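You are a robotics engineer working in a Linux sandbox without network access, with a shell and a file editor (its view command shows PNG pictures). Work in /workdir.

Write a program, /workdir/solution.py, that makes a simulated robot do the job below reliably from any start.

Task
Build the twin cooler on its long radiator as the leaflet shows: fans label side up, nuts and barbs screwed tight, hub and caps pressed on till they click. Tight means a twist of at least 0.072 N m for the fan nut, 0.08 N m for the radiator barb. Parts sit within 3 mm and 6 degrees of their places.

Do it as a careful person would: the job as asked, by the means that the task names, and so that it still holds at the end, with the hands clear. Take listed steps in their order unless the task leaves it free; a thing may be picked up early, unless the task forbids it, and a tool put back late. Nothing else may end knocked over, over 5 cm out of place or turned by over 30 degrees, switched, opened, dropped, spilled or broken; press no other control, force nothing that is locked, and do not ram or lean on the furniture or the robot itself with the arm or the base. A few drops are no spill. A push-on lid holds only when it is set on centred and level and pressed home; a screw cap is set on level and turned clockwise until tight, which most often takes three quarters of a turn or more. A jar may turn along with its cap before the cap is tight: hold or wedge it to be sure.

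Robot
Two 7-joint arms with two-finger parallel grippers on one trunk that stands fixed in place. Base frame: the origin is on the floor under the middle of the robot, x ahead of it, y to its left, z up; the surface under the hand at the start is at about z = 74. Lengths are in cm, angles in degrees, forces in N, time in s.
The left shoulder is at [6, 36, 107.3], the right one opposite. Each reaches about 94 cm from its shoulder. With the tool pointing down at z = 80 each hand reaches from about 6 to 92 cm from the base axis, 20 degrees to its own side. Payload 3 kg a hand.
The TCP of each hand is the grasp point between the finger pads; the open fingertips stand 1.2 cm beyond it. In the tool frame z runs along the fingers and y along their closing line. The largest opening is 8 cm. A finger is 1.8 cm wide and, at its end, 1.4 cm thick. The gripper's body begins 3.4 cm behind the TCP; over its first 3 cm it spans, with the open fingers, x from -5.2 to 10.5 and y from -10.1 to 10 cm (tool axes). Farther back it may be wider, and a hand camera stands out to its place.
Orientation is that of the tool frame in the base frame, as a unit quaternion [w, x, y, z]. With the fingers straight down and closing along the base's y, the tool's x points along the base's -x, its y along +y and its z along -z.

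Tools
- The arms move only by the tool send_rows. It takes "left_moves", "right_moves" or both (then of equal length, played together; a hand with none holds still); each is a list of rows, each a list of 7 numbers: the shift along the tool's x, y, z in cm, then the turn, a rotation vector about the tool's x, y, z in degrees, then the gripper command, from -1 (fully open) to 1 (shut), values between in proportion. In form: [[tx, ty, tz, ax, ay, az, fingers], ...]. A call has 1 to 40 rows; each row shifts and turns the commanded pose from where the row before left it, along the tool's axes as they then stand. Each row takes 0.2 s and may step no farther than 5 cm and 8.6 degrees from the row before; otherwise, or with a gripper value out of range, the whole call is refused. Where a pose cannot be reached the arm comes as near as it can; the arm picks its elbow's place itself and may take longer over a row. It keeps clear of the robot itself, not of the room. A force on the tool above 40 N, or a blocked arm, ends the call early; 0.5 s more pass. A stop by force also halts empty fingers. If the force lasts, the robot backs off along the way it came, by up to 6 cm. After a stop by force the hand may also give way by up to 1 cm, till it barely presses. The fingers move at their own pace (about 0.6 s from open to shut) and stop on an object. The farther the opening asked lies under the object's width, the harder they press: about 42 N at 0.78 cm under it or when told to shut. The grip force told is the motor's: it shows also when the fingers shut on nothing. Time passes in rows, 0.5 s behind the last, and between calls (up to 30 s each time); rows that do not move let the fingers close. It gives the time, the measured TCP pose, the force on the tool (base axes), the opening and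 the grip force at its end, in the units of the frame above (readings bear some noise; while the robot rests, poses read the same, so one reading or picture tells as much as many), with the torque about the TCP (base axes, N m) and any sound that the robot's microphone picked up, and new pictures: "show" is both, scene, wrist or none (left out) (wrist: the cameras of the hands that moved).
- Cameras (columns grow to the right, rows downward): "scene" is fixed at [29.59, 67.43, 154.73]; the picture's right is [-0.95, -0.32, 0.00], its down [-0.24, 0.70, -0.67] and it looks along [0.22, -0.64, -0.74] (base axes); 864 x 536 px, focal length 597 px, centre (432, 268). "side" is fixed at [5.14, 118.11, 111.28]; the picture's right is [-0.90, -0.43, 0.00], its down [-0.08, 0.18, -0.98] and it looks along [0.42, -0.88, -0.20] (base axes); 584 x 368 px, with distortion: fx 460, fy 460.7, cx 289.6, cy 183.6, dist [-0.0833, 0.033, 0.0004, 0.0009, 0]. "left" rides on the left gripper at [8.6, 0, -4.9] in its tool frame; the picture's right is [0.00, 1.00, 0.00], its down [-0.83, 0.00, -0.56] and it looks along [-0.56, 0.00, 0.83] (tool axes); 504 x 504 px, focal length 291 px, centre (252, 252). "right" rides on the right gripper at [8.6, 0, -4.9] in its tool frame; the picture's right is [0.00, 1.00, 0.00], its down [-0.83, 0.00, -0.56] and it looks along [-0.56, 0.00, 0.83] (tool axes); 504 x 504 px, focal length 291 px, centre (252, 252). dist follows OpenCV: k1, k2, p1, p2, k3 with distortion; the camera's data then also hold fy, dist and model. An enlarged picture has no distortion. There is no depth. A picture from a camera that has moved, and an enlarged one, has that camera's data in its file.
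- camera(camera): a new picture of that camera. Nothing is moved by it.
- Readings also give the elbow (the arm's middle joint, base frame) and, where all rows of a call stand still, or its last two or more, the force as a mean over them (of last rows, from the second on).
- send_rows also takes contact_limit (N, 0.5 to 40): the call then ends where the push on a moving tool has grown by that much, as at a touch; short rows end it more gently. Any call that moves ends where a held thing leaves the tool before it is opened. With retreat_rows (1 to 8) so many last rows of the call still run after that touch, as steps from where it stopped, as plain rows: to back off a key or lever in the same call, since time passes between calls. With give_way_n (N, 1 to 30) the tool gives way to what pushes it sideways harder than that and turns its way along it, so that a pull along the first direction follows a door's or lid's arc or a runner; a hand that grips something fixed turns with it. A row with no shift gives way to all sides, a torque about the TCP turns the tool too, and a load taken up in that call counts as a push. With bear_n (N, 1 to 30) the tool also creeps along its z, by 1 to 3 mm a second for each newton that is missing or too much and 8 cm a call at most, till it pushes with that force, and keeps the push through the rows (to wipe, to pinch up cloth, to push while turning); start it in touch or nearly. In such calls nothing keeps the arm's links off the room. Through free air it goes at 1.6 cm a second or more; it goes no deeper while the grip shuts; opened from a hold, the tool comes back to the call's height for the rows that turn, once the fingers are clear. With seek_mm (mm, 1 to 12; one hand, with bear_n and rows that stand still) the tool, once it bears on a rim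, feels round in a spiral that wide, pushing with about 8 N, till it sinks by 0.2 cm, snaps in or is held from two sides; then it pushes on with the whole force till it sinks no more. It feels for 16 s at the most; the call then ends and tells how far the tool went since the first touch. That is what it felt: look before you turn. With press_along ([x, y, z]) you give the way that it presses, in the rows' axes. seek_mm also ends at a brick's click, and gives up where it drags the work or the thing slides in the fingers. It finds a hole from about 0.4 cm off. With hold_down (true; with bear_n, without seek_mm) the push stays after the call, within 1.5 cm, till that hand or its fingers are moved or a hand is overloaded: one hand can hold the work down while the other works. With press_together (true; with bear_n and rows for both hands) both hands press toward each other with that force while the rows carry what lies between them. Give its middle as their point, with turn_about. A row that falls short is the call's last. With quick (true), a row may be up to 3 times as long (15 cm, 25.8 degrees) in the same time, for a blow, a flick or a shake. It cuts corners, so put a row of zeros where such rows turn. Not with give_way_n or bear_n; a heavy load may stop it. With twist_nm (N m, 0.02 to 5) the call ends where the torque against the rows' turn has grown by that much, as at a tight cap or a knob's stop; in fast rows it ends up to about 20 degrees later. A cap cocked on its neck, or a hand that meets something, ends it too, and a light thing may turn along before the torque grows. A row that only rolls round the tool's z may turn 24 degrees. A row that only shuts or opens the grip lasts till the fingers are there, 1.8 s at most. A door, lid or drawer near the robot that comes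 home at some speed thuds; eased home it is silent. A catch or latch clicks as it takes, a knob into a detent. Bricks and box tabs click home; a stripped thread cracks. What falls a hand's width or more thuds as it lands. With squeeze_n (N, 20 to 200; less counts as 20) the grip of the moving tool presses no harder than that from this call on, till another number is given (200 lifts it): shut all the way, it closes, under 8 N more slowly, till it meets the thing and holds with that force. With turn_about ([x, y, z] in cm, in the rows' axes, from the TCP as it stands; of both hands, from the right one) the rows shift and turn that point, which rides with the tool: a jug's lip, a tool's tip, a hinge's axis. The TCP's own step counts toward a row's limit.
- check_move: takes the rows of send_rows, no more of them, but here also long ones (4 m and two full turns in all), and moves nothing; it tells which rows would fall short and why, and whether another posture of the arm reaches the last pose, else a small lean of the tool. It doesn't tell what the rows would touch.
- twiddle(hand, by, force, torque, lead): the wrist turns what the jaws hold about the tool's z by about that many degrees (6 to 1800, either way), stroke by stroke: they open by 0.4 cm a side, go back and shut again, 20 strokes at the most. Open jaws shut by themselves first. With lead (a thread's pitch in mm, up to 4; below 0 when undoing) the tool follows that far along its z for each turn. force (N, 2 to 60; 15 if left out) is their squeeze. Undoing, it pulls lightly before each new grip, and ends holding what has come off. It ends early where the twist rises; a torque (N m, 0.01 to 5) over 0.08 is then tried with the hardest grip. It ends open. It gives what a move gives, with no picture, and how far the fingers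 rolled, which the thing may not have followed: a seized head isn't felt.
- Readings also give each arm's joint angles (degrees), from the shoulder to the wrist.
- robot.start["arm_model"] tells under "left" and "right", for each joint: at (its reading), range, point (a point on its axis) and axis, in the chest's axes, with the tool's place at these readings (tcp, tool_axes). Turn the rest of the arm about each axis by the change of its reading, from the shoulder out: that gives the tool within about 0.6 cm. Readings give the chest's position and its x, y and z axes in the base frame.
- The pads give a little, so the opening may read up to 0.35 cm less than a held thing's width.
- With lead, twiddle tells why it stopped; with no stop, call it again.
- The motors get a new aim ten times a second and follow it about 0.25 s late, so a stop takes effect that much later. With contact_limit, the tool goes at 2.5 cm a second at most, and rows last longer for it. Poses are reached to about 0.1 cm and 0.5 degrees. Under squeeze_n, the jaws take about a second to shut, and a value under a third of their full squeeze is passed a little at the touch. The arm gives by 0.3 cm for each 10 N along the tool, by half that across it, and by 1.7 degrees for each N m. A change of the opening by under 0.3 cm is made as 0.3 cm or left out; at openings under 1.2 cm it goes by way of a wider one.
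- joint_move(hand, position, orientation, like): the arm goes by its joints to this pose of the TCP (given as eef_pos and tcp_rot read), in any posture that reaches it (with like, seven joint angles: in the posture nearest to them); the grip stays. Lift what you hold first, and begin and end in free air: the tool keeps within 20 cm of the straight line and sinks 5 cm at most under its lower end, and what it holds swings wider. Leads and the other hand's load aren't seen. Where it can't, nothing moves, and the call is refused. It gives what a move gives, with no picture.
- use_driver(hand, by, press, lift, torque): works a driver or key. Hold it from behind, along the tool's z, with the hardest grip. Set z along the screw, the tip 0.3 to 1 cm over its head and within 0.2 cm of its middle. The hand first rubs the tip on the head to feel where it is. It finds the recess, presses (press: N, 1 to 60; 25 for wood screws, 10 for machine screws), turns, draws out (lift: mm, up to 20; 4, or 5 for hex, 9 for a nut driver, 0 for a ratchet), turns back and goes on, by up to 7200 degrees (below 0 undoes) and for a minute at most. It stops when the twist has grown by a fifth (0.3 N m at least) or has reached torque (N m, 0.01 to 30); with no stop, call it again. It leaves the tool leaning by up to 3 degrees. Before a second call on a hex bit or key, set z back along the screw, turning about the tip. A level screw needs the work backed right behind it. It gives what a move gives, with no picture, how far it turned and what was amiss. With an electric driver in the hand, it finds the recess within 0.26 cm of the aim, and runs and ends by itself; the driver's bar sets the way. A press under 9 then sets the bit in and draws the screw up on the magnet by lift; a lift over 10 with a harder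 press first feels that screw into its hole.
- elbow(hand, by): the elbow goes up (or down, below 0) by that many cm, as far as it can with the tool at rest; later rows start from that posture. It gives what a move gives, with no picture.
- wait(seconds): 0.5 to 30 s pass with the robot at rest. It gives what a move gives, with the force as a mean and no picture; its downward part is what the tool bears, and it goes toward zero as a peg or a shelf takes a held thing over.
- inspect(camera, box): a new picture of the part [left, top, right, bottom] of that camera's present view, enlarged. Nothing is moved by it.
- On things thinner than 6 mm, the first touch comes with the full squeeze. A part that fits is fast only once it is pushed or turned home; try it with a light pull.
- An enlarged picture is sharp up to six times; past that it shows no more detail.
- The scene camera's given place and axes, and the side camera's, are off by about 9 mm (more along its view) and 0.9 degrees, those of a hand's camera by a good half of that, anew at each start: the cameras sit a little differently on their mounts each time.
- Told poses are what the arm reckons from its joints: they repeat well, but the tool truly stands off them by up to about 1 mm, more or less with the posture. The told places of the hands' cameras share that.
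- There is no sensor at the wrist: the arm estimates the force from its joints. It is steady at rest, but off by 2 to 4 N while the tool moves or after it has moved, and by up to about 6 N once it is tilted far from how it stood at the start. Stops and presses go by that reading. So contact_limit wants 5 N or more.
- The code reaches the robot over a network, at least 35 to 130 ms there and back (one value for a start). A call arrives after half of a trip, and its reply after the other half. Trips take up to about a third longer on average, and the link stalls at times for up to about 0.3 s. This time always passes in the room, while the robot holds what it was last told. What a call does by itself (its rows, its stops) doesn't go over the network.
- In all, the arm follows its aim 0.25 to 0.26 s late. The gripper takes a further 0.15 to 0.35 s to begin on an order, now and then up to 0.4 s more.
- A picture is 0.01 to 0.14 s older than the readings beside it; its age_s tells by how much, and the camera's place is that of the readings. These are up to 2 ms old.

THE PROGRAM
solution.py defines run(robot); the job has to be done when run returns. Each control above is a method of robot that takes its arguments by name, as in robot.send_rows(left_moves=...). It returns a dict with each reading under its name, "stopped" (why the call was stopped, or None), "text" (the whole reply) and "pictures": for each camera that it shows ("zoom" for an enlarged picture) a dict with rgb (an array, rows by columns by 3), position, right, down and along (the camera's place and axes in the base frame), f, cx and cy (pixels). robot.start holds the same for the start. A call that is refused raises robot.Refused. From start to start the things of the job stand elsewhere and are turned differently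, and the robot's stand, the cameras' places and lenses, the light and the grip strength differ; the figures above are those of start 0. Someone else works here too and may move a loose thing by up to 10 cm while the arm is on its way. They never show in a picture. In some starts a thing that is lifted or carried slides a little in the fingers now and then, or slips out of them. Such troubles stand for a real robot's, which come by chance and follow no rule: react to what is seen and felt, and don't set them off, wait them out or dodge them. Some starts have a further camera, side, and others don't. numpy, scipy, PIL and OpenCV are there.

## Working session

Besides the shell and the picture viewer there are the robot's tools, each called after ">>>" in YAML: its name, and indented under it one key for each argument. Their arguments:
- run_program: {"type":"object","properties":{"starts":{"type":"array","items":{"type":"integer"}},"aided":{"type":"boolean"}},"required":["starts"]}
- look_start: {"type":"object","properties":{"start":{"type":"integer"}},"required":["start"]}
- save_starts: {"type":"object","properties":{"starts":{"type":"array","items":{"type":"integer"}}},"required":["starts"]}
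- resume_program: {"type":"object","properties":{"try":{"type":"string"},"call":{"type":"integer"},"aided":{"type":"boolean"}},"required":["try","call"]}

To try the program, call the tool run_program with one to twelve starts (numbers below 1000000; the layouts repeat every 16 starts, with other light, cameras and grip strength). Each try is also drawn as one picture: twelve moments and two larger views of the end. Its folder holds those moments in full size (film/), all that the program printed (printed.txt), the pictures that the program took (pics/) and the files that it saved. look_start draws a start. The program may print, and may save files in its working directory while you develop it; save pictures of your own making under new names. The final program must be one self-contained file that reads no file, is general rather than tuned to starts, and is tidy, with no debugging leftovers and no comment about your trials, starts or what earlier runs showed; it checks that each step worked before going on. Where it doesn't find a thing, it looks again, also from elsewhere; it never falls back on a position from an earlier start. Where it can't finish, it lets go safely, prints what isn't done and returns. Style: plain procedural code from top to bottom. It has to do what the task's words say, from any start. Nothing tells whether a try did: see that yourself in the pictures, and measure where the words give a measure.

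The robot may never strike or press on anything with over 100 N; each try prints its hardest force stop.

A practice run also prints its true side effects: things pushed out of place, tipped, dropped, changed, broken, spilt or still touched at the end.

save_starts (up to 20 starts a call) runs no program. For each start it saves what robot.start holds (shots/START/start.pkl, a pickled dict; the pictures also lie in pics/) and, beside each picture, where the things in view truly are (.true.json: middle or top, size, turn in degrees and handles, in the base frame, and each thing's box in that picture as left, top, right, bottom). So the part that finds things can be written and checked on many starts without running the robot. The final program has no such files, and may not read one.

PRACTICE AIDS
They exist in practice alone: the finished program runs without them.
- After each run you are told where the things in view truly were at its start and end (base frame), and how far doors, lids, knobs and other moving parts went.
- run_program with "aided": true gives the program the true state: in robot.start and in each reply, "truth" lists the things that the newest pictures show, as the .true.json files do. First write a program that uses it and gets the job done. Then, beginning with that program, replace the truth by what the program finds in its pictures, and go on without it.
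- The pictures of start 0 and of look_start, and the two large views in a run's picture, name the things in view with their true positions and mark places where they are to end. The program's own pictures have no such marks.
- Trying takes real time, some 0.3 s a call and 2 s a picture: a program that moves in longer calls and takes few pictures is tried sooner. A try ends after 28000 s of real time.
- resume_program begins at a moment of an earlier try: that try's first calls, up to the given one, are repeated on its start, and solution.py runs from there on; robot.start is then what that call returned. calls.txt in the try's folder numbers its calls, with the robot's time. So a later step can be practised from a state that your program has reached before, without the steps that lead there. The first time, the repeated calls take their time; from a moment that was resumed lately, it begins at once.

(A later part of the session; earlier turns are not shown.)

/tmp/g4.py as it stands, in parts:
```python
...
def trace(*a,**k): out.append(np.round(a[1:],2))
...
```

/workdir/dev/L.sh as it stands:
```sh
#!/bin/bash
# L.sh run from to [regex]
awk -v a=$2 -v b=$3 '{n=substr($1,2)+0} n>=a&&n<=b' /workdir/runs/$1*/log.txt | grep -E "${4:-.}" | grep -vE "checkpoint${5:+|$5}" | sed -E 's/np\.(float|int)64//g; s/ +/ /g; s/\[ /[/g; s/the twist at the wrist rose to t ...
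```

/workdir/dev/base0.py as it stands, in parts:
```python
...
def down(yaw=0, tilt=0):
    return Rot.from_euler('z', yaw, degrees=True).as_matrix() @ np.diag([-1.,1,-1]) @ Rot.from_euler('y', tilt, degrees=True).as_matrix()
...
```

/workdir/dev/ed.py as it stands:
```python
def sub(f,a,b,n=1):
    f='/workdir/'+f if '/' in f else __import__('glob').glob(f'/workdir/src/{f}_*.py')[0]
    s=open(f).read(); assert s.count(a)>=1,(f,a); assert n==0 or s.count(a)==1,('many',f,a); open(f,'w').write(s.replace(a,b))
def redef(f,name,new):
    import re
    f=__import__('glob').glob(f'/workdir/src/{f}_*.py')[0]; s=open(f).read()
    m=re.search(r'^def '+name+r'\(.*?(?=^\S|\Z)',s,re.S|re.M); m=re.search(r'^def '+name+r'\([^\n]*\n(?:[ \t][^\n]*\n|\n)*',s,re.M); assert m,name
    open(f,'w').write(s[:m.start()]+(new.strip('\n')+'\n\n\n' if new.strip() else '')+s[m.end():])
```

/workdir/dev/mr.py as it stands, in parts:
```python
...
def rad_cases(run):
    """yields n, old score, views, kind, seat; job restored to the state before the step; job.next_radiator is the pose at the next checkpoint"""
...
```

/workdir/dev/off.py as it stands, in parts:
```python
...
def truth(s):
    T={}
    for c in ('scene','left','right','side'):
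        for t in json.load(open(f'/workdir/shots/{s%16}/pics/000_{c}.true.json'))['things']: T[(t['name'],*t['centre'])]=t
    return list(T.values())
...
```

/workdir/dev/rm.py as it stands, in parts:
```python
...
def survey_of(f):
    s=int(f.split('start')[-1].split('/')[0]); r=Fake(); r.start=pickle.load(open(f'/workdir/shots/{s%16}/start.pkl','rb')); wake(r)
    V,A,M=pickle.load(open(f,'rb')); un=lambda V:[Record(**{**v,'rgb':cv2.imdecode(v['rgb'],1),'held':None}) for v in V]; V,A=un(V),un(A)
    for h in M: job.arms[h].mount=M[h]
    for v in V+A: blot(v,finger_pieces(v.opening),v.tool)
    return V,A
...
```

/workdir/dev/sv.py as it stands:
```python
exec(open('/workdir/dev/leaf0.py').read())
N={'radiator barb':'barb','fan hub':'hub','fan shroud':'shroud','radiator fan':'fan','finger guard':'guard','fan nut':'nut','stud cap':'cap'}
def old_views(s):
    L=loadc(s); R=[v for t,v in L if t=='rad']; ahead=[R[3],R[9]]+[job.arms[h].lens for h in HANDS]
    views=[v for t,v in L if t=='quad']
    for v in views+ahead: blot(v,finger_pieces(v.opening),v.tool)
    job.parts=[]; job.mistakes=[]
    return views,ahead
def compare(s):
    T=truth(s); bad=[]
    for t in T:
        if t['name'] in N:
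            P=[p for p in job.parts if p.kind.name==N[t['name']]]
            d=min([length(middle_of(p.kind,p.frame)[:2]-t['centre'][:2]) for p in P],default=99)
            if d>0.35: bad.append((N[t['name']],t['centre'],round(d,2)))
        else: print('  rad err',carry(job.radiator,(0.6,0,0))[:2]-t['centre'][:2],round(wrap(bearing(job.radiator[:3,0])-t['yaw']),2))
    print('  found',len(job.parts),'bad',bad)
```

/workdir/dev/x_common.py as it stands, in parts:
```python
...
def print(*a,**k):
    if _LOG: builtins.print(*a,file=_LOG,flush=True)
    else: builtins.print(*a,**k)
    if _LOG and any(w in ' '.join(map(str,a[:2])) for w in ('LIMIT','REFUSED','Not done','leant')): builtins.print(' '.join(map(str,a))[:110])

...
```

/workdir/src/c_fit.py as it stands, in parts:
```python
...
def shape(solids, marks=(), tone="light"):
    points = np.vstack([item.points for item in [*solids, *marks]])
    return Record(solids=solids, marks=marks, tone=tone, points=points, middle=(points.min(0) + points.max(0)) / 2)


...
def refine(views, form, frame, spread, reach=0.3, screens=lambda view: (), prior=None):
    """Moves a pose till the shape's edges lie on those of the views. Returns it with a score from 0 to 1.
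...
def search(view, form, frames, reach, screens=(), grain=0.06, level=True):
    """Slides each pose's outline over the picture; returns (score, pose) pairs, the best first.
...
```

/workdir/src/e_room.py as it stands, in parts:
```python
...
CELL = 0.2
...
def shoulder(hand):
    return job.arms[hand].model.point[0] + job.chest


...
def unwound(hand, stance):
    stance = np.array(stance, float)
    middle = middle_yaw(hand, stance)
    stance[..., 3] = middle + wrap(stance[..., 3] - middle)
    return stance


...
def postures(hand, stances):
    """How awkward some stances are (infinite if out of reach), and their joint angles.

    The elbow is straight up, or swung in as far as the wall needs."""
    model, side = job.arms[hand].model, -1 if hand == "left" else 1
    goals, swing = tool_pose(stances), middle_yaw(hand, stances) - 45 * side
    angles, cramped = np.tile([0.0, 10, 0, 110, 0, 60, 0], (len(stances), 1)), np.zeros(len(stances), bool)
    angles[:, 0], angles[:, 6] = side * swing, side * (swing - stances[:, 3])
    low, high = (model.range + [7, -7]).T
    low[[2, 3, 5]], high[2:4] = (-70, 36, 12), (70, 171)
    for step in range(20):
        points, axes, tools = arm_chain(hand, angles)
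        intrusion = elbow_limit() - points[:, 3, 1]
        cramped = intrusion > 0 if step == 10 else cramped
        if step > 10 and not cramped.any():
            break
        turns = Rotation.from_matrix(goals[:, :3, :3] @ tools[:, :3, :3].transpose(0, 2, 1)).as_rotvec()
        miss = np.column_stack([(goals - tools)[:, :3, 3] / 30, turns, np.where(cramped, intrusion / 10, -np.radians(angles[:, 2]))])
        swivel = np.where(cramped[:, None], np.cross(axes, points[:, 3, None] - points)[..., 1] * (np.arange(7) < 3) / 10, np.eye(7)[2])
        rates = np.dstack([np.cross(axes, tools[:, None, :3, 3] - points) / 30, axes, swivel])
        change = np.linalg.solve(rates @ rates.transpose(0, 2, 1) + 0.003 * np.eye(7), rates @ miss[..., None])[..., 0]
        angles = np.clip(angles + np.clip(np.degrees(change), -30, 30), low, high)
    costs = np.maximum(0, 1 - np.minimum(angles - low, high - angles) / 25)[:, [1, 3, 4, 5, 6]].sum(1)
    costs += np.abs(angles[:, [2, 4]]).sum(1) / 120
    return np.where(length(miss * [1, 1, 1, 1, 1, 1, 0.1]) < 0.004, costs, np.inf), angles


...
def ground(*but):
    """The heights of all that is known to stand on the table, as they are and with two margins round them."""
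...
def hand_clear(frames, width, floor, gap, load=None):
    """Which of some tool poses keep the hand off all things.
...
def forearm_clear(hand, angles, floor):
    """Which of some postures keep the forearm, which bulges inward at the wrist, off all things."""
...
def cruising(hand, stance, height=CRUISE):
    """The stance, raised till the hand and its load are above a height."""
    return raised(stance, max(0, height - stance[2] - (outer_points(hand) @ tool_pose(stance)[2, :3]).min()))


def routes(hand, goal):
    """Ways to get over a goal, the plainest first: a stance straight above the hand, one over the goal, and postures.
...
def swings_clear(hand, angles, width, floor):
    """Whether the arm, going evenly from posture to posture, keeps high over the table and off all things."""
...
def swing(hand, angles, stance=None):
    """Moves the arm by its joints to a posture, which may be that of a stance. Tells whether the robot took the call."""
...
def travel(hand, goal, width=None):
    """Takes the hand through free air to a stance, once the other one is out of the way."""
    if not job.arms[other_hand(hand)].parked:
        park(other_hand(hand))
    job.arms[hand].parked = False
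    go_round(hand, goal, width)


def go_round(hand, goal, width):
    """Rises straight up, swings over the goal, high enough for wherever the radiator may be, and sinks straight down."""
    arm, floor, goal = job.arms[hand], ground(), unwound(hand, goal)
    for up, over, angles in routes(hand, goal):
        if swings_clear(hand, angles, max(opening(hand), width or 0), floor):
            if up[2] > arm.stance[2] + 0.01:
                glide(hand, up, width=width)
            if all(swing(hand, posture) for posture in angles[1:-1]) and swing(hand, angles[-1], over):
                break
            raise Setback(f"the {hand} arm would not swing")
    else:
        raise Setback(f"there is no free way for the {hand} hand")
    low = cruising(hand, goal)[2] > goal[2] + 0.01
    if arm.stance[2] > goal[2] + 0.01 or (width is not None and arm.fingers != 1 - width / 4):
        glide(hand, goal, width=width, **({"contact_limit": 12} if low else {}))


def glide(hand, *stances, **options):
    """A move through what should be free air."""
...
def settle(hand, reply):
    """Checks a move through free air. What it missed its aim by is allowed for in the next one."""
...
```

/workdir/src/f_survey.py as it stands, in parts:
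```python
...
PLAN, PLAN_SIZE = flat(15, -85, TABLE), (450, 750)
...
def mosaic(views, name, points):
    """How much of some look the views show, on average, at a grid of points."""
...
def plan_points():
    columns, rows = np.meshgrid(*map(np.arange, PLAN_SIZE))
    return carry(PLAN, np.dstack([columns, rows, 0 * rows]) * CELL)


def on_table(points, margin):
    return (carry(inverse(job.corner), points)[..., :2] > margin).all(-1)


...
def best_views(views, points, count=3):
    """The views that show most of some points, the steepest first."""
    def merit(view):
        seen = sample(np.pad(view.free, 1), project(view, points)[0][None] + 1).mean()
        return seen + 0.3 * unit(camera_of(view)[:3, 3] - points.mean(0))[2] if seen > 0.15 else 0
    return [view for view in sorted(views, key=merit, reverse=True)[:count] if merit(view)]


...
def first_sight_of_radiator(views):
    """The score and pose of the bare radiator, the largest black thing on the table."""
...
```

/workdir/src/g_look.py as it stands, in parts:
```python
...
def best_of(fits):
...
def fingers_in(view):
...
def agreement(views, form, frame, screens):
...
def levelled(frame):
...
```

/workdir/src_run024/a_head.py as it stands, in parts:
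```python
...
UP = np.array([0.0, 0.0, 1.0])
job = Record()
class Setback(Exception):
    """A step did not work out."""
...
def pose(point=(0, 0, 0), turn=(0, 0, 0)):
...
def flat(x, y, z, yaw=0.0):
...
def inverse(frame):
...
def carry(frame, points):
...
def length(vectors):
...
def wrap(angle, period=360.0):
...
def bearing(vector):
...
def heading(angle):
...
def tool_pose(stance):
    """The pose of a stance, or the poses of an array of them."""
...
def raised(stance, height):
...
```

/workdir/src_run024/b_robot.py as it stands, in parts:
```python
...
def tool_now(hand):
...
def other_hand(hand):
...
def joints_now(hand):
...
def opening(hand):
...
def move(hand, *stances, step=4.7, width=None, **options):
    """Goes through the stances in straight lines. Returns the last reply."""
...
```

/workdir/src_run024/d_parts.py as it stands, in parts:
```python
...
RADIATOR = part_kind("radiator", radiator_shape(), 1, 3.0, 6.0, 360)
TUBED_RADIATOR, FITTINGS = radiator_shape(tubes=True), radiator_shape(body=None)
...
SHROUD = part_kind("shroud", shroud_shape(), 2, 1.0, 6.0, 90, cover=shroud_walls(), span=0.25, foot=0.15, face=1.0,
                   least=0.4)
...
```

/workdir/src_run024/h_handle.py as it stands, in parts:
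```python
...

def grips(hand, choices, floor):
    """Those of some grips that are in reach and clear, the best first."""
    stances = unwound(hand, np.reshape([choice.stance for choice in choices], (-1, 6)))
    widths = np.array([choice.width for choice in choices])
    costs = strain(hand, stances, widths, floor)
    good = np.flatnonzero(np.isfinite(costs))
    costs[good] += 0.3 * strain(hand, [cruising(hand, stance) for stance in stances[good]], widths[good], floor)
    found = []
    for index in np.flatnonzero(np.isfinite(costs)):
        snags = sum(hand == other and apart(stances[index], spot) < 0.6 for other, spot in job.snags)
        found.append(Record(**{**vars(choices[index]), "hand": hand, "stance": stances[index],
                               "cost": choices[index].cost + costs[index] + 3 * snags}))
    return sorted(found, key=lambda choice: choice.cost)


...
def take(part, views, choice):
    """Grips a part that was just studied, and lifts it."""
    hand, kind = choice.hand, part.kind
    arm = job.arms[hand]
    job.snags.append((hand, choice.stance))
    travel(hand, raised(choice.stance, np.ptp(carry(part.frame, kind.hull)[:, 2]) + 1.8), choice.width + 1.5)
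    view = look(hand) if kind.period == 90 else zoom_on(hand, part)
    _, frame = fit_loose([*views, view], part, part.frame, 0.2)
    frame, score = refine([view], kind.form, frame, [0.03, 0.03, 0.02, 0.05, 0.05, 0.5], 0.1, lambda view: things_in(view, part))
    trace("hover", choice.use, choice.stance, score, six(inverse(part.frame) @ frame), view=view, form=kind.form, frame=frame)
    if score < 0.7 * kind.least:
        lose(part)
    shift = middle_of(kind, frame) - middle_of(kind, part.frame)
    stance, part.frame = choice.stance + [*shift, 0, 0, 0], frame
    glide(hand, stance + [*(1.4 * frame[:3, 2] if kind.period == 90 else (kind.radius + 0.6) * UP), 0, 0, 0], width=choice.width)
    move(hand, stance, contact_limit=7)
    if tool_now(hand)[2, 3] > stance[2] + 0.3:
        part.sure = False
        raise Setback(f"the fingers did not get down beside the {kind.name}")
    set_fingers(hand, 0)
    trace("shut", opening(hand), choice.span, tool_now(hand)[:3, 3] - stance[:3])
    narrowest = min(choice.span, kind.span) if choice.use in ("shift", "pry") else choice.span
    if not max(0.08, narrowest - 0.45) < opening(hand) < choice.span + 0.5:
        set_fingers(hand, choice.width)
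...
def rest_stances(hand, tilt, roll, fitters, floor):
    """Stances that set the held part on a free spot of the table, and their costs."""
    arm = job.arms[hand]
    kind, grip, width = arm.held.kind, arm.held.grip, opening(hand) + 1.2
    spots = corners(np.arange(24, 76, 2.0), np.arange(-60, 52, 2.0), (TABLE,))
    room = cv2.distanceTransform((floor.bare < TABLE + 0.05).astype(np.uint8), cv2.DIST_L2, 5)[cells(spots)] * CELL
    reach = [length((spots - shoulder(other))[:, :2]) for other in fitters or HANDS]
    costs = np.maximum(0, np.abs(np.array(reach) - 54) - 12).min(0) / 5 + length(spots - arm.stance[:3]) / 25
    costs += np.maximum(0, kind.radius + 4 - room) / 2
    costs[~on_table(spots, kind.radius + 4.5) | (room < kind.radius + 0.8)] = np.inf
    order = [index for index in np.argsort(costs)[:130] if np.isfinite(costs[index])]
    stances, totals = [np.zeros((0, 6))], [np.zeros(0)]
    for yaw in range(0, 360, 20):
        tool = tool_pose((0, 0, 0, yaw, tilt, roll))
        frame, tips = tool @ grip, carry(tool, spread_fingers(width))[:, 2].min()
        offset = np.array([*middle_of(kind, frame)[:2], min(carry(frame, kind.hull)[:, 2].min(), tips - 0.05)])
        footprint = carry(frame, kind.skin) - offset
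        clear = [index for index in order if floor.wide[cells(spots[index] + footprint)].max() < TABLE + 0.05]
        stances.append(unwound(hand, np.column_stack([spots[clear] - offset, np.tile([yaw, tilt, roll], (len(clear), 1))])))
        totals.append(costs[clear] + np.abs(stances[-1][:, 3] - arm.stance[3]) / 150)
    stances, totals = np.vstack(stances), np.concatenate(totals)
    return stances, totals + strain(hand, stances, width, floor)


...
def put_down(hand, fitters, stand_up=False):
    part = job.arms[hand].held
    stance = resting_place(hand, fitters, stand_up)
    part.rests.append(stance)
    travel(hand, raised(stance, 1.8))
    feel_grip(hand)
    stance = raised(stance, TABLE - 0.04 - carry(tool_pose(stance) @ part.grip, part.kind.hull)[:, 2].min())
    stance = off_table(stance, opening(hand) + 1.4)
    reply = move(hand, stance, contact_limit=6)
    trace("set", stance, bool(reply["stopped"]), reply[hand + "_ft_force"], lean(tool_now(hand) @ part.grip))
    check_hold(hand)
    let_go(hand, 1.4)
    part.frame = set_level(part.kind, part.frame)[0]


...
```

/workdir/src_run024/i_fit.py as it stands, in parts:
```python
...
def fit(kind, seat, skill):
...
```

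```bash
cd /workdir; cat > /tmp/p3.py <<'EOF'
exec(open('/workdir/dev/ed.py').read())
redef('g','assembly','''
def assembly(base, but=None):
    """A shape of the radiator with all that is on it. With FITTINGS as the base, only the small parts show edges."""
    solids, marks = list(base.solids), list(base.marks)
    for number, part in enumerate(job.parts, 1):
        if part.seat is not None and part is not but:
            kind, turn = part.kind, part.seat[:3, :3]
            shown = part.fast and kind is not SHROUD and not (base is FITTINGS and kind.period == 90)
            solids += [Record(points=carry(part.seat, piece.points), planes=piece.planes @ inverse(part.seat),
                              sign=piece.sign * (kind.form.tone == "light") if shown else None, paint=20 * number + piece.paint)
                       for piece in kind.cover]
            marks += [Record(points=carry(part.seat, mark.points), across=mark.across @ turn.T, sign=mark.sign, girth=mark.girth)
                      for mark in kind.form.marks if shown]
    return shape(solids, marks)
''')
EOF
python3 /tmp/p3.py; cat > /tmp/t2.py <<'EOF'
exec(open('/workdir/dev/mr.py').read())
def scr(v): return fingers_in(v)+[(p.kind.cover,v.tool@p.grip if p is v.held else p.frame) for p in job.parts if p.seat is None]
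def meas(V,prior):
    form,fine=assembly(RADIATOR.form),assembly(FITTINGS); known=levelled(prior); fits=[]
    found=search(V[0],form,[known@flat(0,0,0,t) for t in (-3,-2,-1,0,1,2,3)],2.2,scr(V[0]),0.1)
    for g in [known]+[f for _,f in found[:3]]:
        fr,s=refine(V[:1],form,g,[0.15,0.15,0.03,0.05,0.05,0.5],0.3,scr)
        fits.append((s+agreement(V[:1],fine,fr,scr)+0.05*(g is known),fr))
    sw,fr=best_of(fits)
    fr,sc=refine(V,assembly(TUBED_RADIATOR),fr,[0.2,0.2,0.03,0.05,0.05,0.5],0.2,scr,levelled(fr))
    f2,s2=refine(V[1:],fine,fr,[0.03,0.03,0.02,0.02,0.02,0.1],0.08,scr)
    return fr,f2,sc,s2,sw
rng=np.random.default_rng(0); out=[]
for run in sys.argv[1:]:
  for i,(n,old,V,kind,seat,after,fitted) in enumerate(rad_cases(run)):
    if after is None or i%5!=int(run[-1])%5 or (run[-3:]=='133' and n>1300): continue
    at=lambda f:(f@seat)[:3,3]; t=time.time()
    fr,f2,sc,s2,sw=meas(V,job.radiator); t=time.time()-t
    row=[]
    for d in (0.5,1.5):
        g=meas(V,pose(d*heading(rng.uniform(0,360)))@job.radiator@flat(0,0,0,rng.normal()*d))
        e=length((at(g[1])-at(f2))[:2]); row.append('%.2f(%.2f %.2f)'%(e,*g[2:4]) if e>0.02 else '.')
    print(run[-3:],n,kind.name,len(V),'o%.2f n%.2f %.2f %.2f'%(old,sc,s2,sw),'d%.2f'%(length((at(f2)-at(after))[:2])),*row,'%.0fs'%t,flush=True)
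EOF
export OMP_NUM_THREADS=1 OPENBLAS_NUM_THREADS=1; (timeout 560 python3 /tmp/t2.py 024_start133 024_start130 024_start139 > /tmp/o1.txt 2>&1 &  timeout 560 python3 /tmp/t2.py 024_start137 024_start132 024_start128 > /tmp/o2.txt 2>&1; wait); cat /tmp/o1.txt /tmp/o2.txt
```

```text
133 340 hub 4 o0.52 n0.67 0.48 1.33 d0.03 . 0.22(0.38 0.34) 1s
133 430 shroud 5 o0.54 n0.55 0.50 1.21 d0.07 . . 2s
133 507 fan 5 o0.51 n0.51 0.50 1.17 d0.06 . 0.21(0.30 0.32) 2s
133 601 guard 3 o0.78 n0.49 0.78 1.09 d0.00 . . 2s
133 710 nut 5 o0.48 n0.46 0.67 1.16 d0.06 . . 3s
133 998 nut 5 o0.59 n0.45 0.56 1.09 d0.01 . . 4s
133 1173 cap 4 o0.73 n0.43 0.68 1.17 d0.01 . . 4s
130 231 barb 5 o0.56 n0.64 0.53 1.18 d0.01 . 0.51(0.43 0.26) 1s
130 373 shroud 5 o0.50 n0.62 0.53 1.13 d0.04 . 0.11(0.34 0.40) 3s
130 483 fan 5 o0.49 n0.55 0.49 1.19 d0.06 . . 2s
130 550 fan 3 o0.56 n0.52 0.56 1.16 d0.01 . 0.35(0.23 0.35) 1s
130 660 guard 5 o0.54 n0.37 0.53 0.97 d0.08 . 0.65(0.20 0.19) 3s
130 807 nut 3 o0.57 n0.40 0.63 1.20 d0.01 . 0.57(0.16 0.33) 4s
130 1078 cap 3 o0.44 n0.38 0.60 1.11 d0.14 . . 4s
130 1278 cap 2 o0.78 n0.41 0.64 1.12 d0.03 . . 3s
139 358 hub 5 o0.50 n0.69 0.51 1.14 d0.01 . 0.60(0.18 0.32) 1s
139 442 shroud 5 o0.50 n0.52 0.48 1.03 d0.04 . . 2s
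139 503 fan 3 o0.65 n0.63 0.67 1.12 d0.00 0.46(0.28 0.24) 1.79(0.25 0.00) 1s
139 594 guard 5 o0.60 n0.40 0.61 0.96 d0.03 . 0.35(0.22 0.25) 3s
139 677 nut 4 o0.70 n0.44 0.71 1.03 d0.02 . . 5s
137 381 hub 5 o0.55 n0.66 0.52 1.18 d0.02 . 0.39(0.31 0.44) 1s
137 464 shroud 5 o0.54 n0.59 0.52 1.15 d0.04 . 0.48(0.24 0.28) 2s
137 527 fan 3 o0.66 n0.71 0.65 1.34 d0.00 . 0.77(0.26 0.31) 2s
137 642 guard 5 o0.55 n0.46 0.53 1.15 d0.01 . . 2s
137 725 nut 5 o0.41 n0.49 0.68 1.28 d0.03 . 0.45(0.23 0.29) 3s
137 883 nut 5 o0.51 n0.47 0.52 0.97 d0.05 . . 5s
137 1054 cap 3 o0.68 n0.47 0.68 1.06 d0.01 . . 4s
132 345 hub 5 o0.50 n0.66 0.51 1.27 d0.39 . . 1s
132 425 shroud 5 o0.54 n0.58 0.51 1.01 d0.04 0.03(0.43 0.49) . 2s
132 517 fan 3 o0.66 n0.64 0.69 1.09 d0.00 . 1.01(0.24 0.27) 1s
132 609 guard 5 o0.59 n0.44 0.60 1.08 d0.02 . . 3s
132 695 nut 5 o0.66 n0.43 0.69 1.15 d0.26 . 1.16(0.19 0.13) 3s
132 857 nut 5 o0.58 n0.41 0.50 0.99 d0.01 . . 4s
132 1150 cap 4 o0.55 n0.36 0.51 1.18 d0.04 . . 4s
```

```bash
cd /workdir; W=200 dev/L.sh 024_start139 660 800 . "cand|ends" | head -70; W=200 dev/L.sh 024_start137 725 770 twiddle
```

```text
[664] hover fit [72.71 38.40 75.73 41.90 -0.04 -0.02] 0.73 [0.02 -0.02 -0.05 -0.10 0.11 -1.30]
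[667] shut 1.61 1.8 [0.05 -0.02 -0.05 ]
[669] grip nut 0.77 [0.03 0.00 -0.03 -0.00 0.51 0.06 ] 0.62
[673] grip nut 0.9 [-0.00 -0.00 0.00 -0.06 0.10 -0.08] 0.19
[677] radiator 4 0.7 [0.02 -0.05 0.03 -0.06 -0.28 -0.01] 73.94
[677] way left [60.01 9.62 82.29 58.61 -0.58 0.10] 280
[679] grip nut 0.89 [0. -0. -0.00 -0.03 0.01 -0.05] 0.37
[683] radiator 4 0.69 [0.01 0.02 0.01 0.02 -0.03 0.00] 73.96
[685] set on nut 0.44 False [1.0, -0.5, 1.4]
[686] twiddle 0.41 None 2 [-0.03 -0.00 0.41 -150.08 0.08 0.08 ] 2.62
[688] twiddle 0.83 None 2 [-0.05 -0.00 0.43 -149.92 0.00 0.32] 2.8
[690] twiddle 1.25 None 2 [-0.04 -0.01 0.40 -150.16 0.08 -0.08] 2.8
[692] twiddle 1.66 None 2 [-0.04 0.00 0.37 -149.59 0.00 0.16] 2.62
[694] twiddle 2.08 None 2 [-0.06 -0.05 0.30 -150.40 0.16 -0.00] 2.73
[696] twiddle 2.5 None 2 [-0.09 -0.04 0.25 -149.92 -0.24 -0.07] 2.8
[698] twiddle 2.91 None 2 [-0.00 -0.01 0.26 -149.92 -0.08 0.08] 2.83
[700] twiddle 3.33 None 2 [-0.04 -0.00 0.24 -150.08 0.32 -0.16] 2.62
[702] twiddle 3.75 None 2 [-0.07 -0.02 0.25 -150.08 -0.00 -0.16] 2.73
[704] twiddle 4.16 None 2 [-0.15 -0.11 -0.01 -149.92 -0. 0. ] 2.8
[706] twiddle 4.58 None 2 [-0.24 -0.18 0.21 -150.08 0.16 -0.00] 2.8
[708] twiddle 5.0 None 2 [-0.16 -0.25 -0.03 -149.92 -0.16 0.00] 2.62
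[710] twiddle 5.41 None 2 [-0.02 -0.16 0.14 -150.08 0.00 0.16] 2.73
[712] twiddle 5.83 None 2 [-0.18 -0.21 -0.05 -149.92 -0.08 -0.08 ] 2.83
[714] twiddle 6.18 TQ 3 [0.11 0.05 -0.03 -115.18 -0. 0. ] 2.62
[716] twiddle 6.18 the grip shut on nothing 0 [-0.05 -0.09 0.03 -0.05 -0.2 -0.11] 0.0
[718] SETBACK the nut is not fast in its place
[719] TRUE [('diator', [65.2, -1.3, 77.7], -95.0), ('an nut', [44.1, 32.1, 74.8], 93.0), ('an nut', [74.3, 20.3, 74.8], -179.0), ('an nut', [61.0, 11.0, 81.5], 8.0), ('an nut', [75.6, 27.6, 74.8], -15
[726] study nut 0.46 0.13 [60.93 11.00 80.61] 0.68
[726] study nut 0.46 0.13 [60.93 11.00 80.61] 0.68
[726] plan nut ['left', 'right'] right ('right', 'fit', 0, (-1.0))
[729] hover fit [60.95 11.02 82.41 190.08 -0.49 0.47] 0.70 [-0.01 0.05 0.03 1.15 -0.17 -3.06]
[732] shut 1.71 1.8 [-0.01 -0.00 -0.04]
[734] grip nut 0.79 [0.01 -0.02 -0.05 -0.62 0.81 -0.05 ] 0.24
[738] grip nut 0.63 [0.07 0.07 0.09 5.91 -2.87 -0.21] 6.84
[743] radiator 5 0.15 [0.14 0.16 0.07 0.19 0.33 1.02] 74.03
[744] posture off [7.95 21.92 1. -15.73 -0.29 -6.89 -29.64] [-2.45 -64.12 -0. 160.13 -0.00 83.99 -2.45]
[744] NOT ARRIVED right [-9.73 4.47 -3.65 1.16 -0.46 -38.42] [-2.7, -1.2, 0.9] ['time: 1173.6', 'heard: thud, thud, thud, thud', 'stopped (right hand): the held thing left the tool; the commanded pose
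[744] SETBACK the nut slipped out
[745] TRUE [('diator', [-17.0, -36.7, 6.0], 11.0), ('an nut', [44.1, 32.1, 74.8], 93.0), ('an nut', [74.3, 20.3, 74.8], -179.0), ('an nut', [-29.4, -35.1, 11.3], 10.0), ('an nut', [75.6, 27.6, 74.8], 
[754] truth [([44.1, 32.1, 74.8], [1.8, 1.8, 1.6], 93.0), ([74.3, 20.3, 74.8], [1.8, 1.8, 1.6], -179.0), ([-32.8, -33.6, 11.3], [1.8, 1.8, 1.6], 7.0), ([75.6, 27.6, 74.8], [1.8, 1.8, 1.6], -150.0)]
[754] near nut [38.74 -32.60 74. ] [((0.71), [52.1, -40.5, 75.2], 0), ((0.12), [37.3, -36.0, 74.8], 90), ((0.1), [37.3, -20.9, 74.9], 90)]
[762] study nut 0.16 0.09 [51.86 -40.93 75.92] 179.98
[762] study nut 0.16 0.09 [51.86 -40.93 75.92] 179.98
[762] SETBACK the nut is not where it was
[763] TRUE [('diator', [-20.6, -36.0, 6.0], 6.0), ('an nut', [44.1, 32.1, 74.8], 93.0), ('an nut', [74.3, 20.3, 74.8], -179.0), ('an nut', [-32.8, -33.6, 11.3], 7.0), ('an nut', [75.6, 27.6, 74.8], -1
[772] truth [([44.1, 32.1, 74.8], [1.8, 1.8, 1.6], 93.0), ([74.3, 20.3, 74.8], [1.8, 1.8, 1.6], -179.0), ([-32.8, -33.6, 11.3], [1.8, 1.8, 1.6], 7.0), ([75.6, 27.6, 74.8], [1.8, 1.8, 1.6], -150.0)]
[772] near nut [38.74 -32.60 74. ] [((0.34), [52.0, -40.6, 75.2], 0), ((0.13), [37.5, -20.1, 74.9], 90), ((0.12), [37.9, -36.9, 74.9], 90)]
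[780] study nut 0.18 0.11 [52.27 -39.67 75.25 ] 89.97
[780] study nut 0.18 0.11 [52.27 -39.67 75.25 ] 89.97
[780] SETBACK the nut is not where it was
[781] TRUE [('diator', [-20.6, -36.0, 6.0], 6.0), ('an nut', [44.1, 32.1, 74.8], 93.0), ('an nut', [74.3, 20.3, 74.8], -179.0), ('an nut', [-32.8, -33.6, 11.3], 7.0), ('an nut', [75.6, 27.6, 74.8], -1
[790] truth [([44.1, 32.1, 74.8], [1.8, 1.8, 1.6], 93.0), ([74.3, 20.3, 74.8], [1.8, 1.8, 1.6], -179.0), ([-32.8, -33.6, 11.3], [1.8, 1.8, 1.6], 7.0), ([75.6, 27.6, 74.8], [1.8, 1.8, 1.6], -150.0)]
[790] near nut [38.74 -32.60 74. ] [((0.19), [52.0, -40.6, 75.2], 0), ((0.14), [37.4, -20.1, 74.9], 90), ((0.11), [37.2, -36.8, 74.6], 90)]
[735] twiddle 0.36 None 2 [0.04 -0.01 0.31 -130.14 -0.01 0.16] 2.62
[737] twiddle 0.72 None 2 [0.06 -0.05 0.30 -129.74 0.16 0.01 ] 2.62
[739] twiddle 1.08 None 2 [0.01 -0.04 0.27 -130.14 -0.07 -0.08] 2.62
[741] twiddle 1.44 None 2 [0.00 -0.02 0.28 -129.82 -0.01 0.16] 2.62
[743] twiddle 1.80 None 2 [-0.00 -0.01 0.24 -129.82 0.24 -0.06] 2.62
[745] twiddle 2.16 None 2 [0.00 -0.01 0.22 -130.06 -0.07 -0.08] 2.62
[747] twiddle 2.52 None 2 [-0.00 -0.01 0.21 -129.74 -0.23 -0.09] 2.62
[749] twiddle 2.88 None 2 [0.05 -0.05 0.20 -130.31 0.22 0.25] 2.62
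[751] twiddle 3.25 None 2 [-0.01 -0.04 0.20 -129.90 0.16 0.01 ] 2.62
[753] twiddle 3.61 None 2 [-0.01 -0.11 0.16 -129.98 -0.21 -0.41] 2.62
[755] twiddle 3.97 None 2 [-0.12 -0.16 0.16 -130.14 -0.01 0.16] 2.62
[757] twiddle 4.33 None 2 [-0.09 -0.26 0.10 -129.98 -0.24 0.06] 2.62
[759] twiddle 4.69 None 2 [-0.03 -0.22 0.12 -129.74 -0. 0. ] 2.62
[761] twiddle 5.05 None 2 [-0.01 -0.13 0.15 -130.14 0. -0. ] 2.62
[763] twiddle 5.41 None 2 [-0.11 -0.14 -0.05 -129.74 0.16 0.01 ] 2.62
[765] twiddle 5.77 None 2 [-0.13 -0.23 0.07 -130.31 0.00 -0.16] 2.62
[767] twiddle 5.83 TQ 2 [0.01 0.00 0.13 -36.28 -0.11 -0.01] 2.71
[769] twiddle 5.84 TQ 2 [0.00 0.05 0.06 -3.41 -0.14 0.06] 2.76
```

```bash
cd /workdir; W=230 dev/L.sh 024_start141 380 2000 "SETBACK|way |plan|REFUS|NOT ARR|set on|Not done|posture" | cut -c1-200 | tail -32; W=260 dev/L.sh 024_start130 0 2000 "REFUS"; W=260 dev/L.sh 024_start133 0 2000 "REFUS"; W=200 dev/L.sh 024_start139 55 70; W=250 dev/L.sh 024_start140 150 160
```

```text
[453] plan fan ['left', 'right'] left ('left', 'fit', 0, (-0.78))
[474] way left [64.10 3.70 80.61 -93.88 0.22 -0.18] 10
[485] set on fan -0.15 False [0.5, -0.5, -2.0]
[495] plan fan ['left', 'right'] right ('right', 'fit', 0, (-0.36))
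[520] way right [63.31 -8.15 80.71 85.62 0.43 -0.07] 10
[533] set on fan -0.00 False [-1.0, 0.4, 0.5]
[543] plan guard ['left', 'right'] right ('right', 'fit', 0, (-0.04))
[569] way right [64.16 3.95 82.40 130.81 0.08 -0.33 ] 30
[582] set on guard 0.45 False [-1.3, 0.1, 0.5]
[593] plan guard ['left', 'right'] right ('right', 'shift', (1), (4.21))
[622] plan guard ['left', 'right'] left ('left', 'fit', 0, (-0.14))
[647] way left [63.50 -8.35 82.36 41.27 0.04 0.04 ] 30
[660] set on guard 0.03 False [1.2, -0.6, 3.9]
[676] plan nut ['left', 'right'] left ('left', 'fit', 0, (-1.0))
[695] way left [59.47 9.18 82.41 -90.23 -0.33 -0.31] 130
[704] set on nut 0.49 False [0.8, -1.0, -1.0]
[754] plan nut ['left', 'right'] left ('left', 'fit', 0, (-0.2))
[772] way left [70.01 8.60 82.32 27.05 -0.30 -0.33] 250
[779] set on nut 0.48 False [0.7, -0.5, -2.6]
[821] plan nut ['left', 'right'] left ('left', 'shift', (1), (4.58))
[849] plan nut ['left', 'right'] right ('right', 'fit', 0, (-0.2))
[867] way right [58.36 -13.39 82.34 152.83 -0.37 0.44] 240
[876] set on nut 0.42 False [-1.9, 0.3, 1.0]
[918] plan nut ['left', 'right'] left ('left', 'fit', 0, (-1.0))
[937] way left [68.87 -13.77 82.34 43.50 -0.42 -0.20] 280
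[946] set on nut 0.63 False [1.9, -0.8, -0.7]
[956] NOT ARRIVED left [-0.00 0.26 -1.42 -0.03 0.21 -0.60] [1.1, 1.5, -2.2] ['time: 1870.1', 'left hand out of reach, approached as far as the arm can: row 1 (row 1: the arm is stretched; short by 1.6
[956] set on nut 1.02 False [1.1, 1.5, -2.2]
[964] SETBACK the radiator is not where it was
[966] SETBACK there is no free way for the left hand
[967] SETBACK there is no free way for the left hand
[968] SETBACK there is no free way for the left hand
[1109] REFUSED left [58.12 -27.34 89.15 -100. -31. -0.12] [47.16 54.60 -0. 66.95 35.90 44.56 -75.77] it found no way there; nothing moved
[1113] REFUSED left [48.44 -31.22 91.74 60. 43. 0.16] [51.23 49.54 -0. 72.79 52.58 53.24 79.97] it found no way there; nothing moved
[391] REFUSED left [44.15 -23.71 86.15 14.09 34. 0. ] [49.85 53.00 0. 69. 31.09 76.62 51.53] it found no way there; nothing moved
[61] SETBACK the right hand was stopped on its way
[62] TRUE [('diator', [64.6, -2.4, 77.7], -93.0), ('r barb', [56.6, -40.3, 75.4], -147.0), ('r barb', [81.3, -40.7, 75.0], 28.0)]
[153] ends 0.57 0.30
[153] study barb 0.57 0.20 [65.23 -63.14 74.94] 89.97
[153] study barb 0.57 0.20 [65.23 -63.14 74.94] 89.97
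[153] plan barb ['right'] right ('right', 'shift', (2), (8.02))
[157] SETBACK the right hand was stopped on its way
[158] TRUE [('diator', [61.1, -23.3, 77.7], -88.0), ('r barb', [60.6, -67.3, 75.0], 116.0), ('r barb', [58.8, -37.2, 78.7], -95.0)]
```

```bash
cd /workdir; cat > /tmp/p4.py <<'EOF'
exec(open('/workdir/dev/ed.py').read())
# ---- reach costs and snags
sub('e','''    costs += np.abs(angles[:, [2, 4]]).sum(1) / 120
''','''    costs += np.abs(angles[:, [2, 4]]).sum(1) / 120 + np.maximum(0, 66 - angles[:, 3]) / 14
''')
redef('e','strain','''
def apart(stances, other):
    return length((stances - other) * [1, 1, 1, 0.05, 0.05, 0])


def strain(hand, stances, width, floor, gap=0.02):
    """How awkward each stance is; infinite where it is out of reach, by the other arm, or the arm would touch something."""
    stances = np.asarray(stances, float).reshape(-1, 6)
    frames, costs = tool_pose(stances), np.full(len(stances), np.inf)
    ends = frames[:, None, :3, 3] - np.array([0, 18])[:, None] * frames[:, None, :3, 2]
    own, across = (length((ends - shoulder(side))[..., :2]).min(1) for side in (hand, other_hand(hand)))
    chosen = np.flatnonzero((length(stances[:, :3] - shoulder(hand)) < 100) & (across > 38))
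    chosen = chosen[hand_clear(frames[chosen], np.broadcast_to(width, len(stances))[chosen], floor, gap)]
    if len(chosen):
        awkward, angles = postures(hand, stances[chosen])
        costs[chosen] = np.where(forearm_clear(hand, angles, floor), awkward, np.inf)
    snags = sum(apart(stances, snag.stance) < snag.size for snag in job.snags if snag.hand == hand)
    return costs + np.maximum(0, 48 - across) / 8 + np.maximum(0, own - across - 12) / 8 + 3 * snags
''')
redef('h','apart','')
redef('h','grips','''
def grips(hand, choices, floor):
    """Those of some grips that are in reach and clear, the best first."""
    stances = unwound(hand, np.reshape([choice.stance for choice in choices], (-1, 6)))
    widths = np.array([choice.width for choice in choices])
    costs = strain(hand, stances, widths, floor)
    good = np.flatnonzero(np.isfinite(costs))
    costs[good] += 0.3 * strain(hand, [cruising(hand, stance) for stance in stances[good]], widths[good], floor)
    found = [Record(**{**vars(choice), "hand": hand, "stance": stance, "cost": choice.cost + cost})
             for choice, stance, cost in zip(choices, stances, costs) if np.isfinite(cost)]
    return sorted(found, key=lambda choice: choice.cost)
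''')
redef('e','go_round','''
def go_round(hand, goal, width):
    """Rises straight up, swings over the goal, high enough for wherever the radiator may be, and sinks straight down."""
    arm, floor, goal = job.arms[hand], ground(), unwound(hand, goal)
    ways = (way for way in routes(hand, goal) if swings_clear(hand, way[2], max(opening(hand), width or 0), floor))
    for _, (up, over, angles) in zip(range(5), ways):
        if np.abs(joints_now(hand) - angles[0]).max() < 60 or length((arm.stance - up)[:2]) < 2:
            if up[2] > arm.stance[2] + 0.01:
                glide(hand, up, width=width)
            if all(swing(hand, posture) for posture in angles[1:-1]) and swing(hand, angles[-1], over):
                break
    else:
        job.snags.append(Record(hand=hand, stance=goal, size=6))
        raise Setback(f"there is no free way for the {hand} hand")
    low = cruising(hand, goal)[2] > goal[2] + 0.01
    if arm.stance[2] > goal[2] + 0.01 or (width is not None and arm.fingers != 1 - width / 4):
        glide(hand, goal, width=width, **({"contact_limit": 12} if low else {}))
''')
sub('e','''        if np.abs(joints_now(hand) - angles[0]).max() < 60 or length((arm.stance - up)[:2]) < 2:
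''','''        if apart(raised(arm.stance, up[2] - arm.stance[2]), up) < 2:
''')
redef('e','glide','''
def feel_way(hand, stance, **options):
    """Moves to a stance. As a contact limit may also trip in free air, it goes on from an early stop while it gets farther."""
    for _ in range(4):
        before = tool_now(hand)[:3, 3]
        reply = move(hand, stance, **options)
        now = tool_now(hand)[:3, 3]
        if "as much as was asked" not in (reply["stopped"] or "") or min(length(now - stance[:3]), length(now - before)) < 0.4:
            break
    return reply


def glide(hand, stance, **options):
    """A move through what should be free air."""
    settle(hand, feel_way(hand, stance, **options))
''')
sub('h','''    job.snags.append((hand, choice.stance))
''','''    job.snags.append(Record(hand=hand, stance=choice.stance, size=0.6))
''')
sub('h','    move(hand, stance, contact_limit=7)','    feel_way(hand, stance, contact_limit=7)')
sub('h','    reply = move(hand, stance, contact_limit=6)','    reply = feel_way(hand, stance, contact_limit=6)')
sub('h','''    costs[~on_table(spots, kind.radius + 4.5) | (room < kind.radius + 0.8)] = np.inf
''','''    costs[~on_table(spots, kind.radius + 4.5) | (room < kind.radius + 0.8)] = np.inf
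    for other in job.parts:
        if other.kind is SHROUD and other.frame is not None:
            costs[length((spots - other.frame[:3, 3])[:, :2]) < 7] = np.inf
''')
EOF
python3 /tmp/p4.py; grep -n "glide(" src/*.py; grep -rn "as much as was asked" runs/024_start139/log.txt | head -2; grep -n "as much" -r dev/*.py src/*.py | head; cat > /tmp/t3.py <<'EOF'
exec(open('/workdir/dev/rm.py').read())
_t=trace
for f in sys.argv[1:]:
    V,A=survey_of(f); s=int(f.split('start')[-1].split('/')[0]); t=time.time()
    sc,fr=first_sight_of_radiator(V); T=[t for t in truth(s) if t['name'].endswith('radiator')][0]
    print(s,'%.2f'%sc,carry(fr,(0.6,0,0))[:2]-T['centre'][:2],round(wrap(bearing(fr[:3,0])-T['yaw']),2),round(time.time()-t))
EOF
python3 /tmp/t3.py runs/024_start131/survey_0054.pkl $(ls runs/024_start139/survey_*.pkl | head -1)
```

```text
src/e_room.py:263:                glide(hand, up, width=width)
src/e_room.py:271:        glide(hand, goal, width=width, **({"contact_limit": 12} if low else {}))
src/e_room.py:285:def glide(hand, stance, **options):
src/h_handle.py:134:    glide(hand, stance + [*(1.4 * frame[:3, 2] if kind.period == 90 else (kind.radius + 0.6) * UP), 0, 0, 0], width=choice.width)
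src/h_handle.py:153:    glide(hand, raised(arm.stance, 1.5))
src/i_fit.py:55:    glide(hand, raised(seat_stance(hand, seat), height), contact_limit=12)
src/i_fit.py:60:    glide(hand, raised(stance, height - 0.5))
src/b_robot.py:83:        if "as much as was asked" not in (reply["stopped"] or ""): trace("NOT ARRIVED", hand, six(miss), reply[hand + "_ft_force"], extra(reply))
src/e_room.py:280:        if "as much as was asked" not in (reply["stopped"] or "") or min(length(now - stance[:3]), length(now - before)) < 0.4:
[0] radiator fits [0.411 0.469 0.471 0.562 0.465 0.485 0.469 0.387]
131 0.56 [ 0.284 -0.171] -179.79 5
[0] radiator fits [0.465 0.554 0.556 0.823 0.999 0.999 0.999 0.497]
139 1.00 [-0.1   -0.036] 0.22 5
```

```bash
cd /workdir; python3 - <<'EOF'
exec(open('/workdir/dev/ed.py').read())
redef('e','feel_way','''
def feel_way(hand, stance, **options):
    """Moves to a stance. As a contact limit may also trip in free air, it goes on from an early stop while it gets farther."""
    for _ in range(4):
        before = tool_now(hand)[:3, 3]
        reply = move(hand, stance, **options)
        if "as much as was asked" not in (reply["stopped"] or ""):
            break
        reply["arrived"] = length(tool_now(hand)[:3, 3] - stance[:3]) < 0.4
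        if reply["arrived"] or length(tool_now(hand)[:3, 3] - before) < 0.4:
            break
    return reply
''')
redef('f','first_sight_of_radiator','''
def first_sight_of_radiator(views):
    """The score and pose of the bare radiator, the largest black thing on the table."""
    black = (mosaic(views, "black", plan_points() + 2.2 * UP) > 0.5).astype(np.uint8)
    black = cv2.morphologyEx(cv2.morphologyEx(black, cv2.MORPH_CLOSE, np.ones((7, 7))), cv2.MORPH_OPEN, np.ones((15, 15)))
    fits = []
    for contour in cv2.findContours(black, cv2.RETR_EXTERNAL, cv2.CHAIN_APPROX_SIMPLE)[0]:
        middle, sides, angle = cv2.minAreaRect(contour)
        if 8 < min(sides) * CELL < 18 and 22 < max(sides) * CELL < 40:
            rough = flat(*carry(PLAN, np.array([*middle, 0]) * CELL), angle + 90 * (sides[0] < sides[1]))
            near = best_views(views, carry(rough, RADIATOR.form.points), 8)
            for way in (rough, rough @ flat(0, 0, 0, 180)):
                guesses, turned = [way @ flat(x, 0, 0) for x in (-2, -1, 0, 1)], [way @ flat(0, 0, 0, turn) for turn in range(-6, 7)]
                guesses += [frame for view in near[:5] for _, frame in search(view, RADIATOR.form, turned, 3, fingers_in(view), 0.15)[:1]]
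                for guess in guesses:
                    frame, score = refine(near, RADIATOR.form, guess, [1, 1, 0.03, 0.05, 0.05, 3], 1.2 - 0.7 * (len(fits) % 9 > 3), fingers_in)
                    fits.append((score + agreement(near, FITTINGS, frame, fingers_in), frame))
    trace("radiator fits", np.array([fit[0] for fit in fits]))
    return best_of(fits)
''')
EOF
export OMP_NUM_THREADS=1 OPENBLAS_NUM_THREADS=1; F=$(for d in runs/024_start1* runs/023_start11[2-5]; do ls $d/survey_*.pkl | head -1; done); (python3 /tmp/t3.py $(echo $F | cut -d' ' -f1-8) > /tmp/o1.txt 2>&1 & python3 /tmp/t3.py $(echo $F | cut -d' ' -f9-16) > /tmp/o2.txt 2>&1; wait); cat /tmp/o1.txt /tmp/o2.txt | sed -E 's/([0-9]\.[0-9][0-9])[0-9]/\1/g'
```

```text
[0] radiator fits [0.57 1.03 1.03 0.51 1.03 1.03 1.03 1.03 1.03 0.48 0.63  0.62 0.80 0.79 0.63 0.62 0.63  0.62]
128 1.03 [0.12 0.01] 0.12 11
[0] radiator fits [0.42 0.56 0.56 0.7   0.70 0.56 0.56 0.56 0.56 0.93 0.93 0.93 0.41 0.93 0.93 0.93 0.93 0.93]
129 0.94 [-0.01  0.01] -0.01 11
[0] radiator fits [0.40 0.57 0.57 0.68 0.57 0.57 0.57 0.57 0.49 0.87 0.87 0.87 0.47 0.87 0.87 0.87 0.87 0.87]
130 0.88 [0.04 0.18] 0.1 10
[0] radiator fits [0.41 0.46 0.47 0.56 0.56 0.56 0.56  0.56  0.56  0.46 0.48 0.46 0.38 0.95 0.95  0.95 0.95  0.95 ]
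131 0.95 [ 0.28 -0.18] 0.28 11
[0] radiator fits [0.49 0.69 0.69 0.91  0.91  0.91  0.69 0.69 0.69 1.17 1.17 1.17 0.59 1.17 1.17 1.17 1.17 1.17]
132 1.17 [ 0.06  -0.01] 0.05 10
[0] radiator fits [0.50 0.59 0.59 0.56 0.59 0.59 0.6   0.59 0.6   0.88 0.88 0.88 0.53 0.88 0.88 0.88 0.88 0.88]
133 0.89 [-0.04  -0.01] 0.26 11
[0] radiator fits [0.43 0.53 0.53 0.76 0.53 0.46 0.53 0.76 0.48 0.46 0.91 0.91 0.39 0.91 0.91 0.91 0.91 0.91]
135 0.91 [0.04 0.07 ] -0.51 10
[0] radiator fits [0.61 0.99 0.99 0.47 0.99 0.99 0.99 0.99 0.99 0.39  0.54  0.50 0.78 0.78  0.78  0.78  0.78  0.54]
137 1.00 [-0.00 -0.11 ] -0.32 10
[0] radiator fits [0.51 0.65  0.64 0.64 0.65 0.65  0.65 0.48 0.64 1.05 1.05 1.05 0.53 1.05 1.05 1.05 1.05 1.05]
138 1.06 [ 0.13 -0.04] -0.16 11
[0] radiator fits [0.46 0.55 0.55 0.82 0.55 0.55 0.82 0.55 0.55 0.99 0.99 0.99 0.49 0.99 0.99 0.99 0.99 0.99]
139 1.00 [-0.1   -0.03] 0.22 11
[0] radiator fits [0.63 0.65 0.93 0.57  0.93 0.63 0.63 0.93 0.63 0.57 1.08 1.08 1.08 1.08 1.08 1.08 1.08 1.08]
140 1.08 [0.04 0.17] -0.44 11
[0] radiator fits [0.36 0.48 0.48 0.72 0.48 0.48 0.72 0.50 0.48 0.61  0.88 0.88 0.44 0.88 0.88 0.88 0.88 0.88]
141 0.89 [ 0.06 -0.01 ] -0.16 11
[0] radiator fits [0.51 0.84 0.84 0.56 0.84 0.84 0.84 0.84 0.84 0.45 0.56 0.60 0.6   0.62 0.56 0.52  0.56 0.50]
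112 0.85 [0.10 0.08] 0.46 11
[0] radiator fits [0.42 0.6   0.59 0.57 0.79 0.59 0.59 0.60 0.60 1.00 1.00 1.00 0.36 1.00 1.00 1.00 1.00 1.00]
113 1.01 [0.01 0.04] -0.02 11
[0] radiator fits [0.50 0.65 0.65 0.73 0.65 0.65 0.65 0.65 0.53 0.64 0.95 0.95 0.56 0.95 0.95 0.95 0.95 0.95]
114 0.95 [0.06 0.01 ] 0.12 11
[0] radiator fits [0.47  0.48 0.60 0.60 0.60 0.60 0.61  0.60 0.48 0.98 0.98 0.51 0.50 0.98 0.98 0.98 0.98 0.98]
115 0.99 [0.05 0.11] 0.36 11
```

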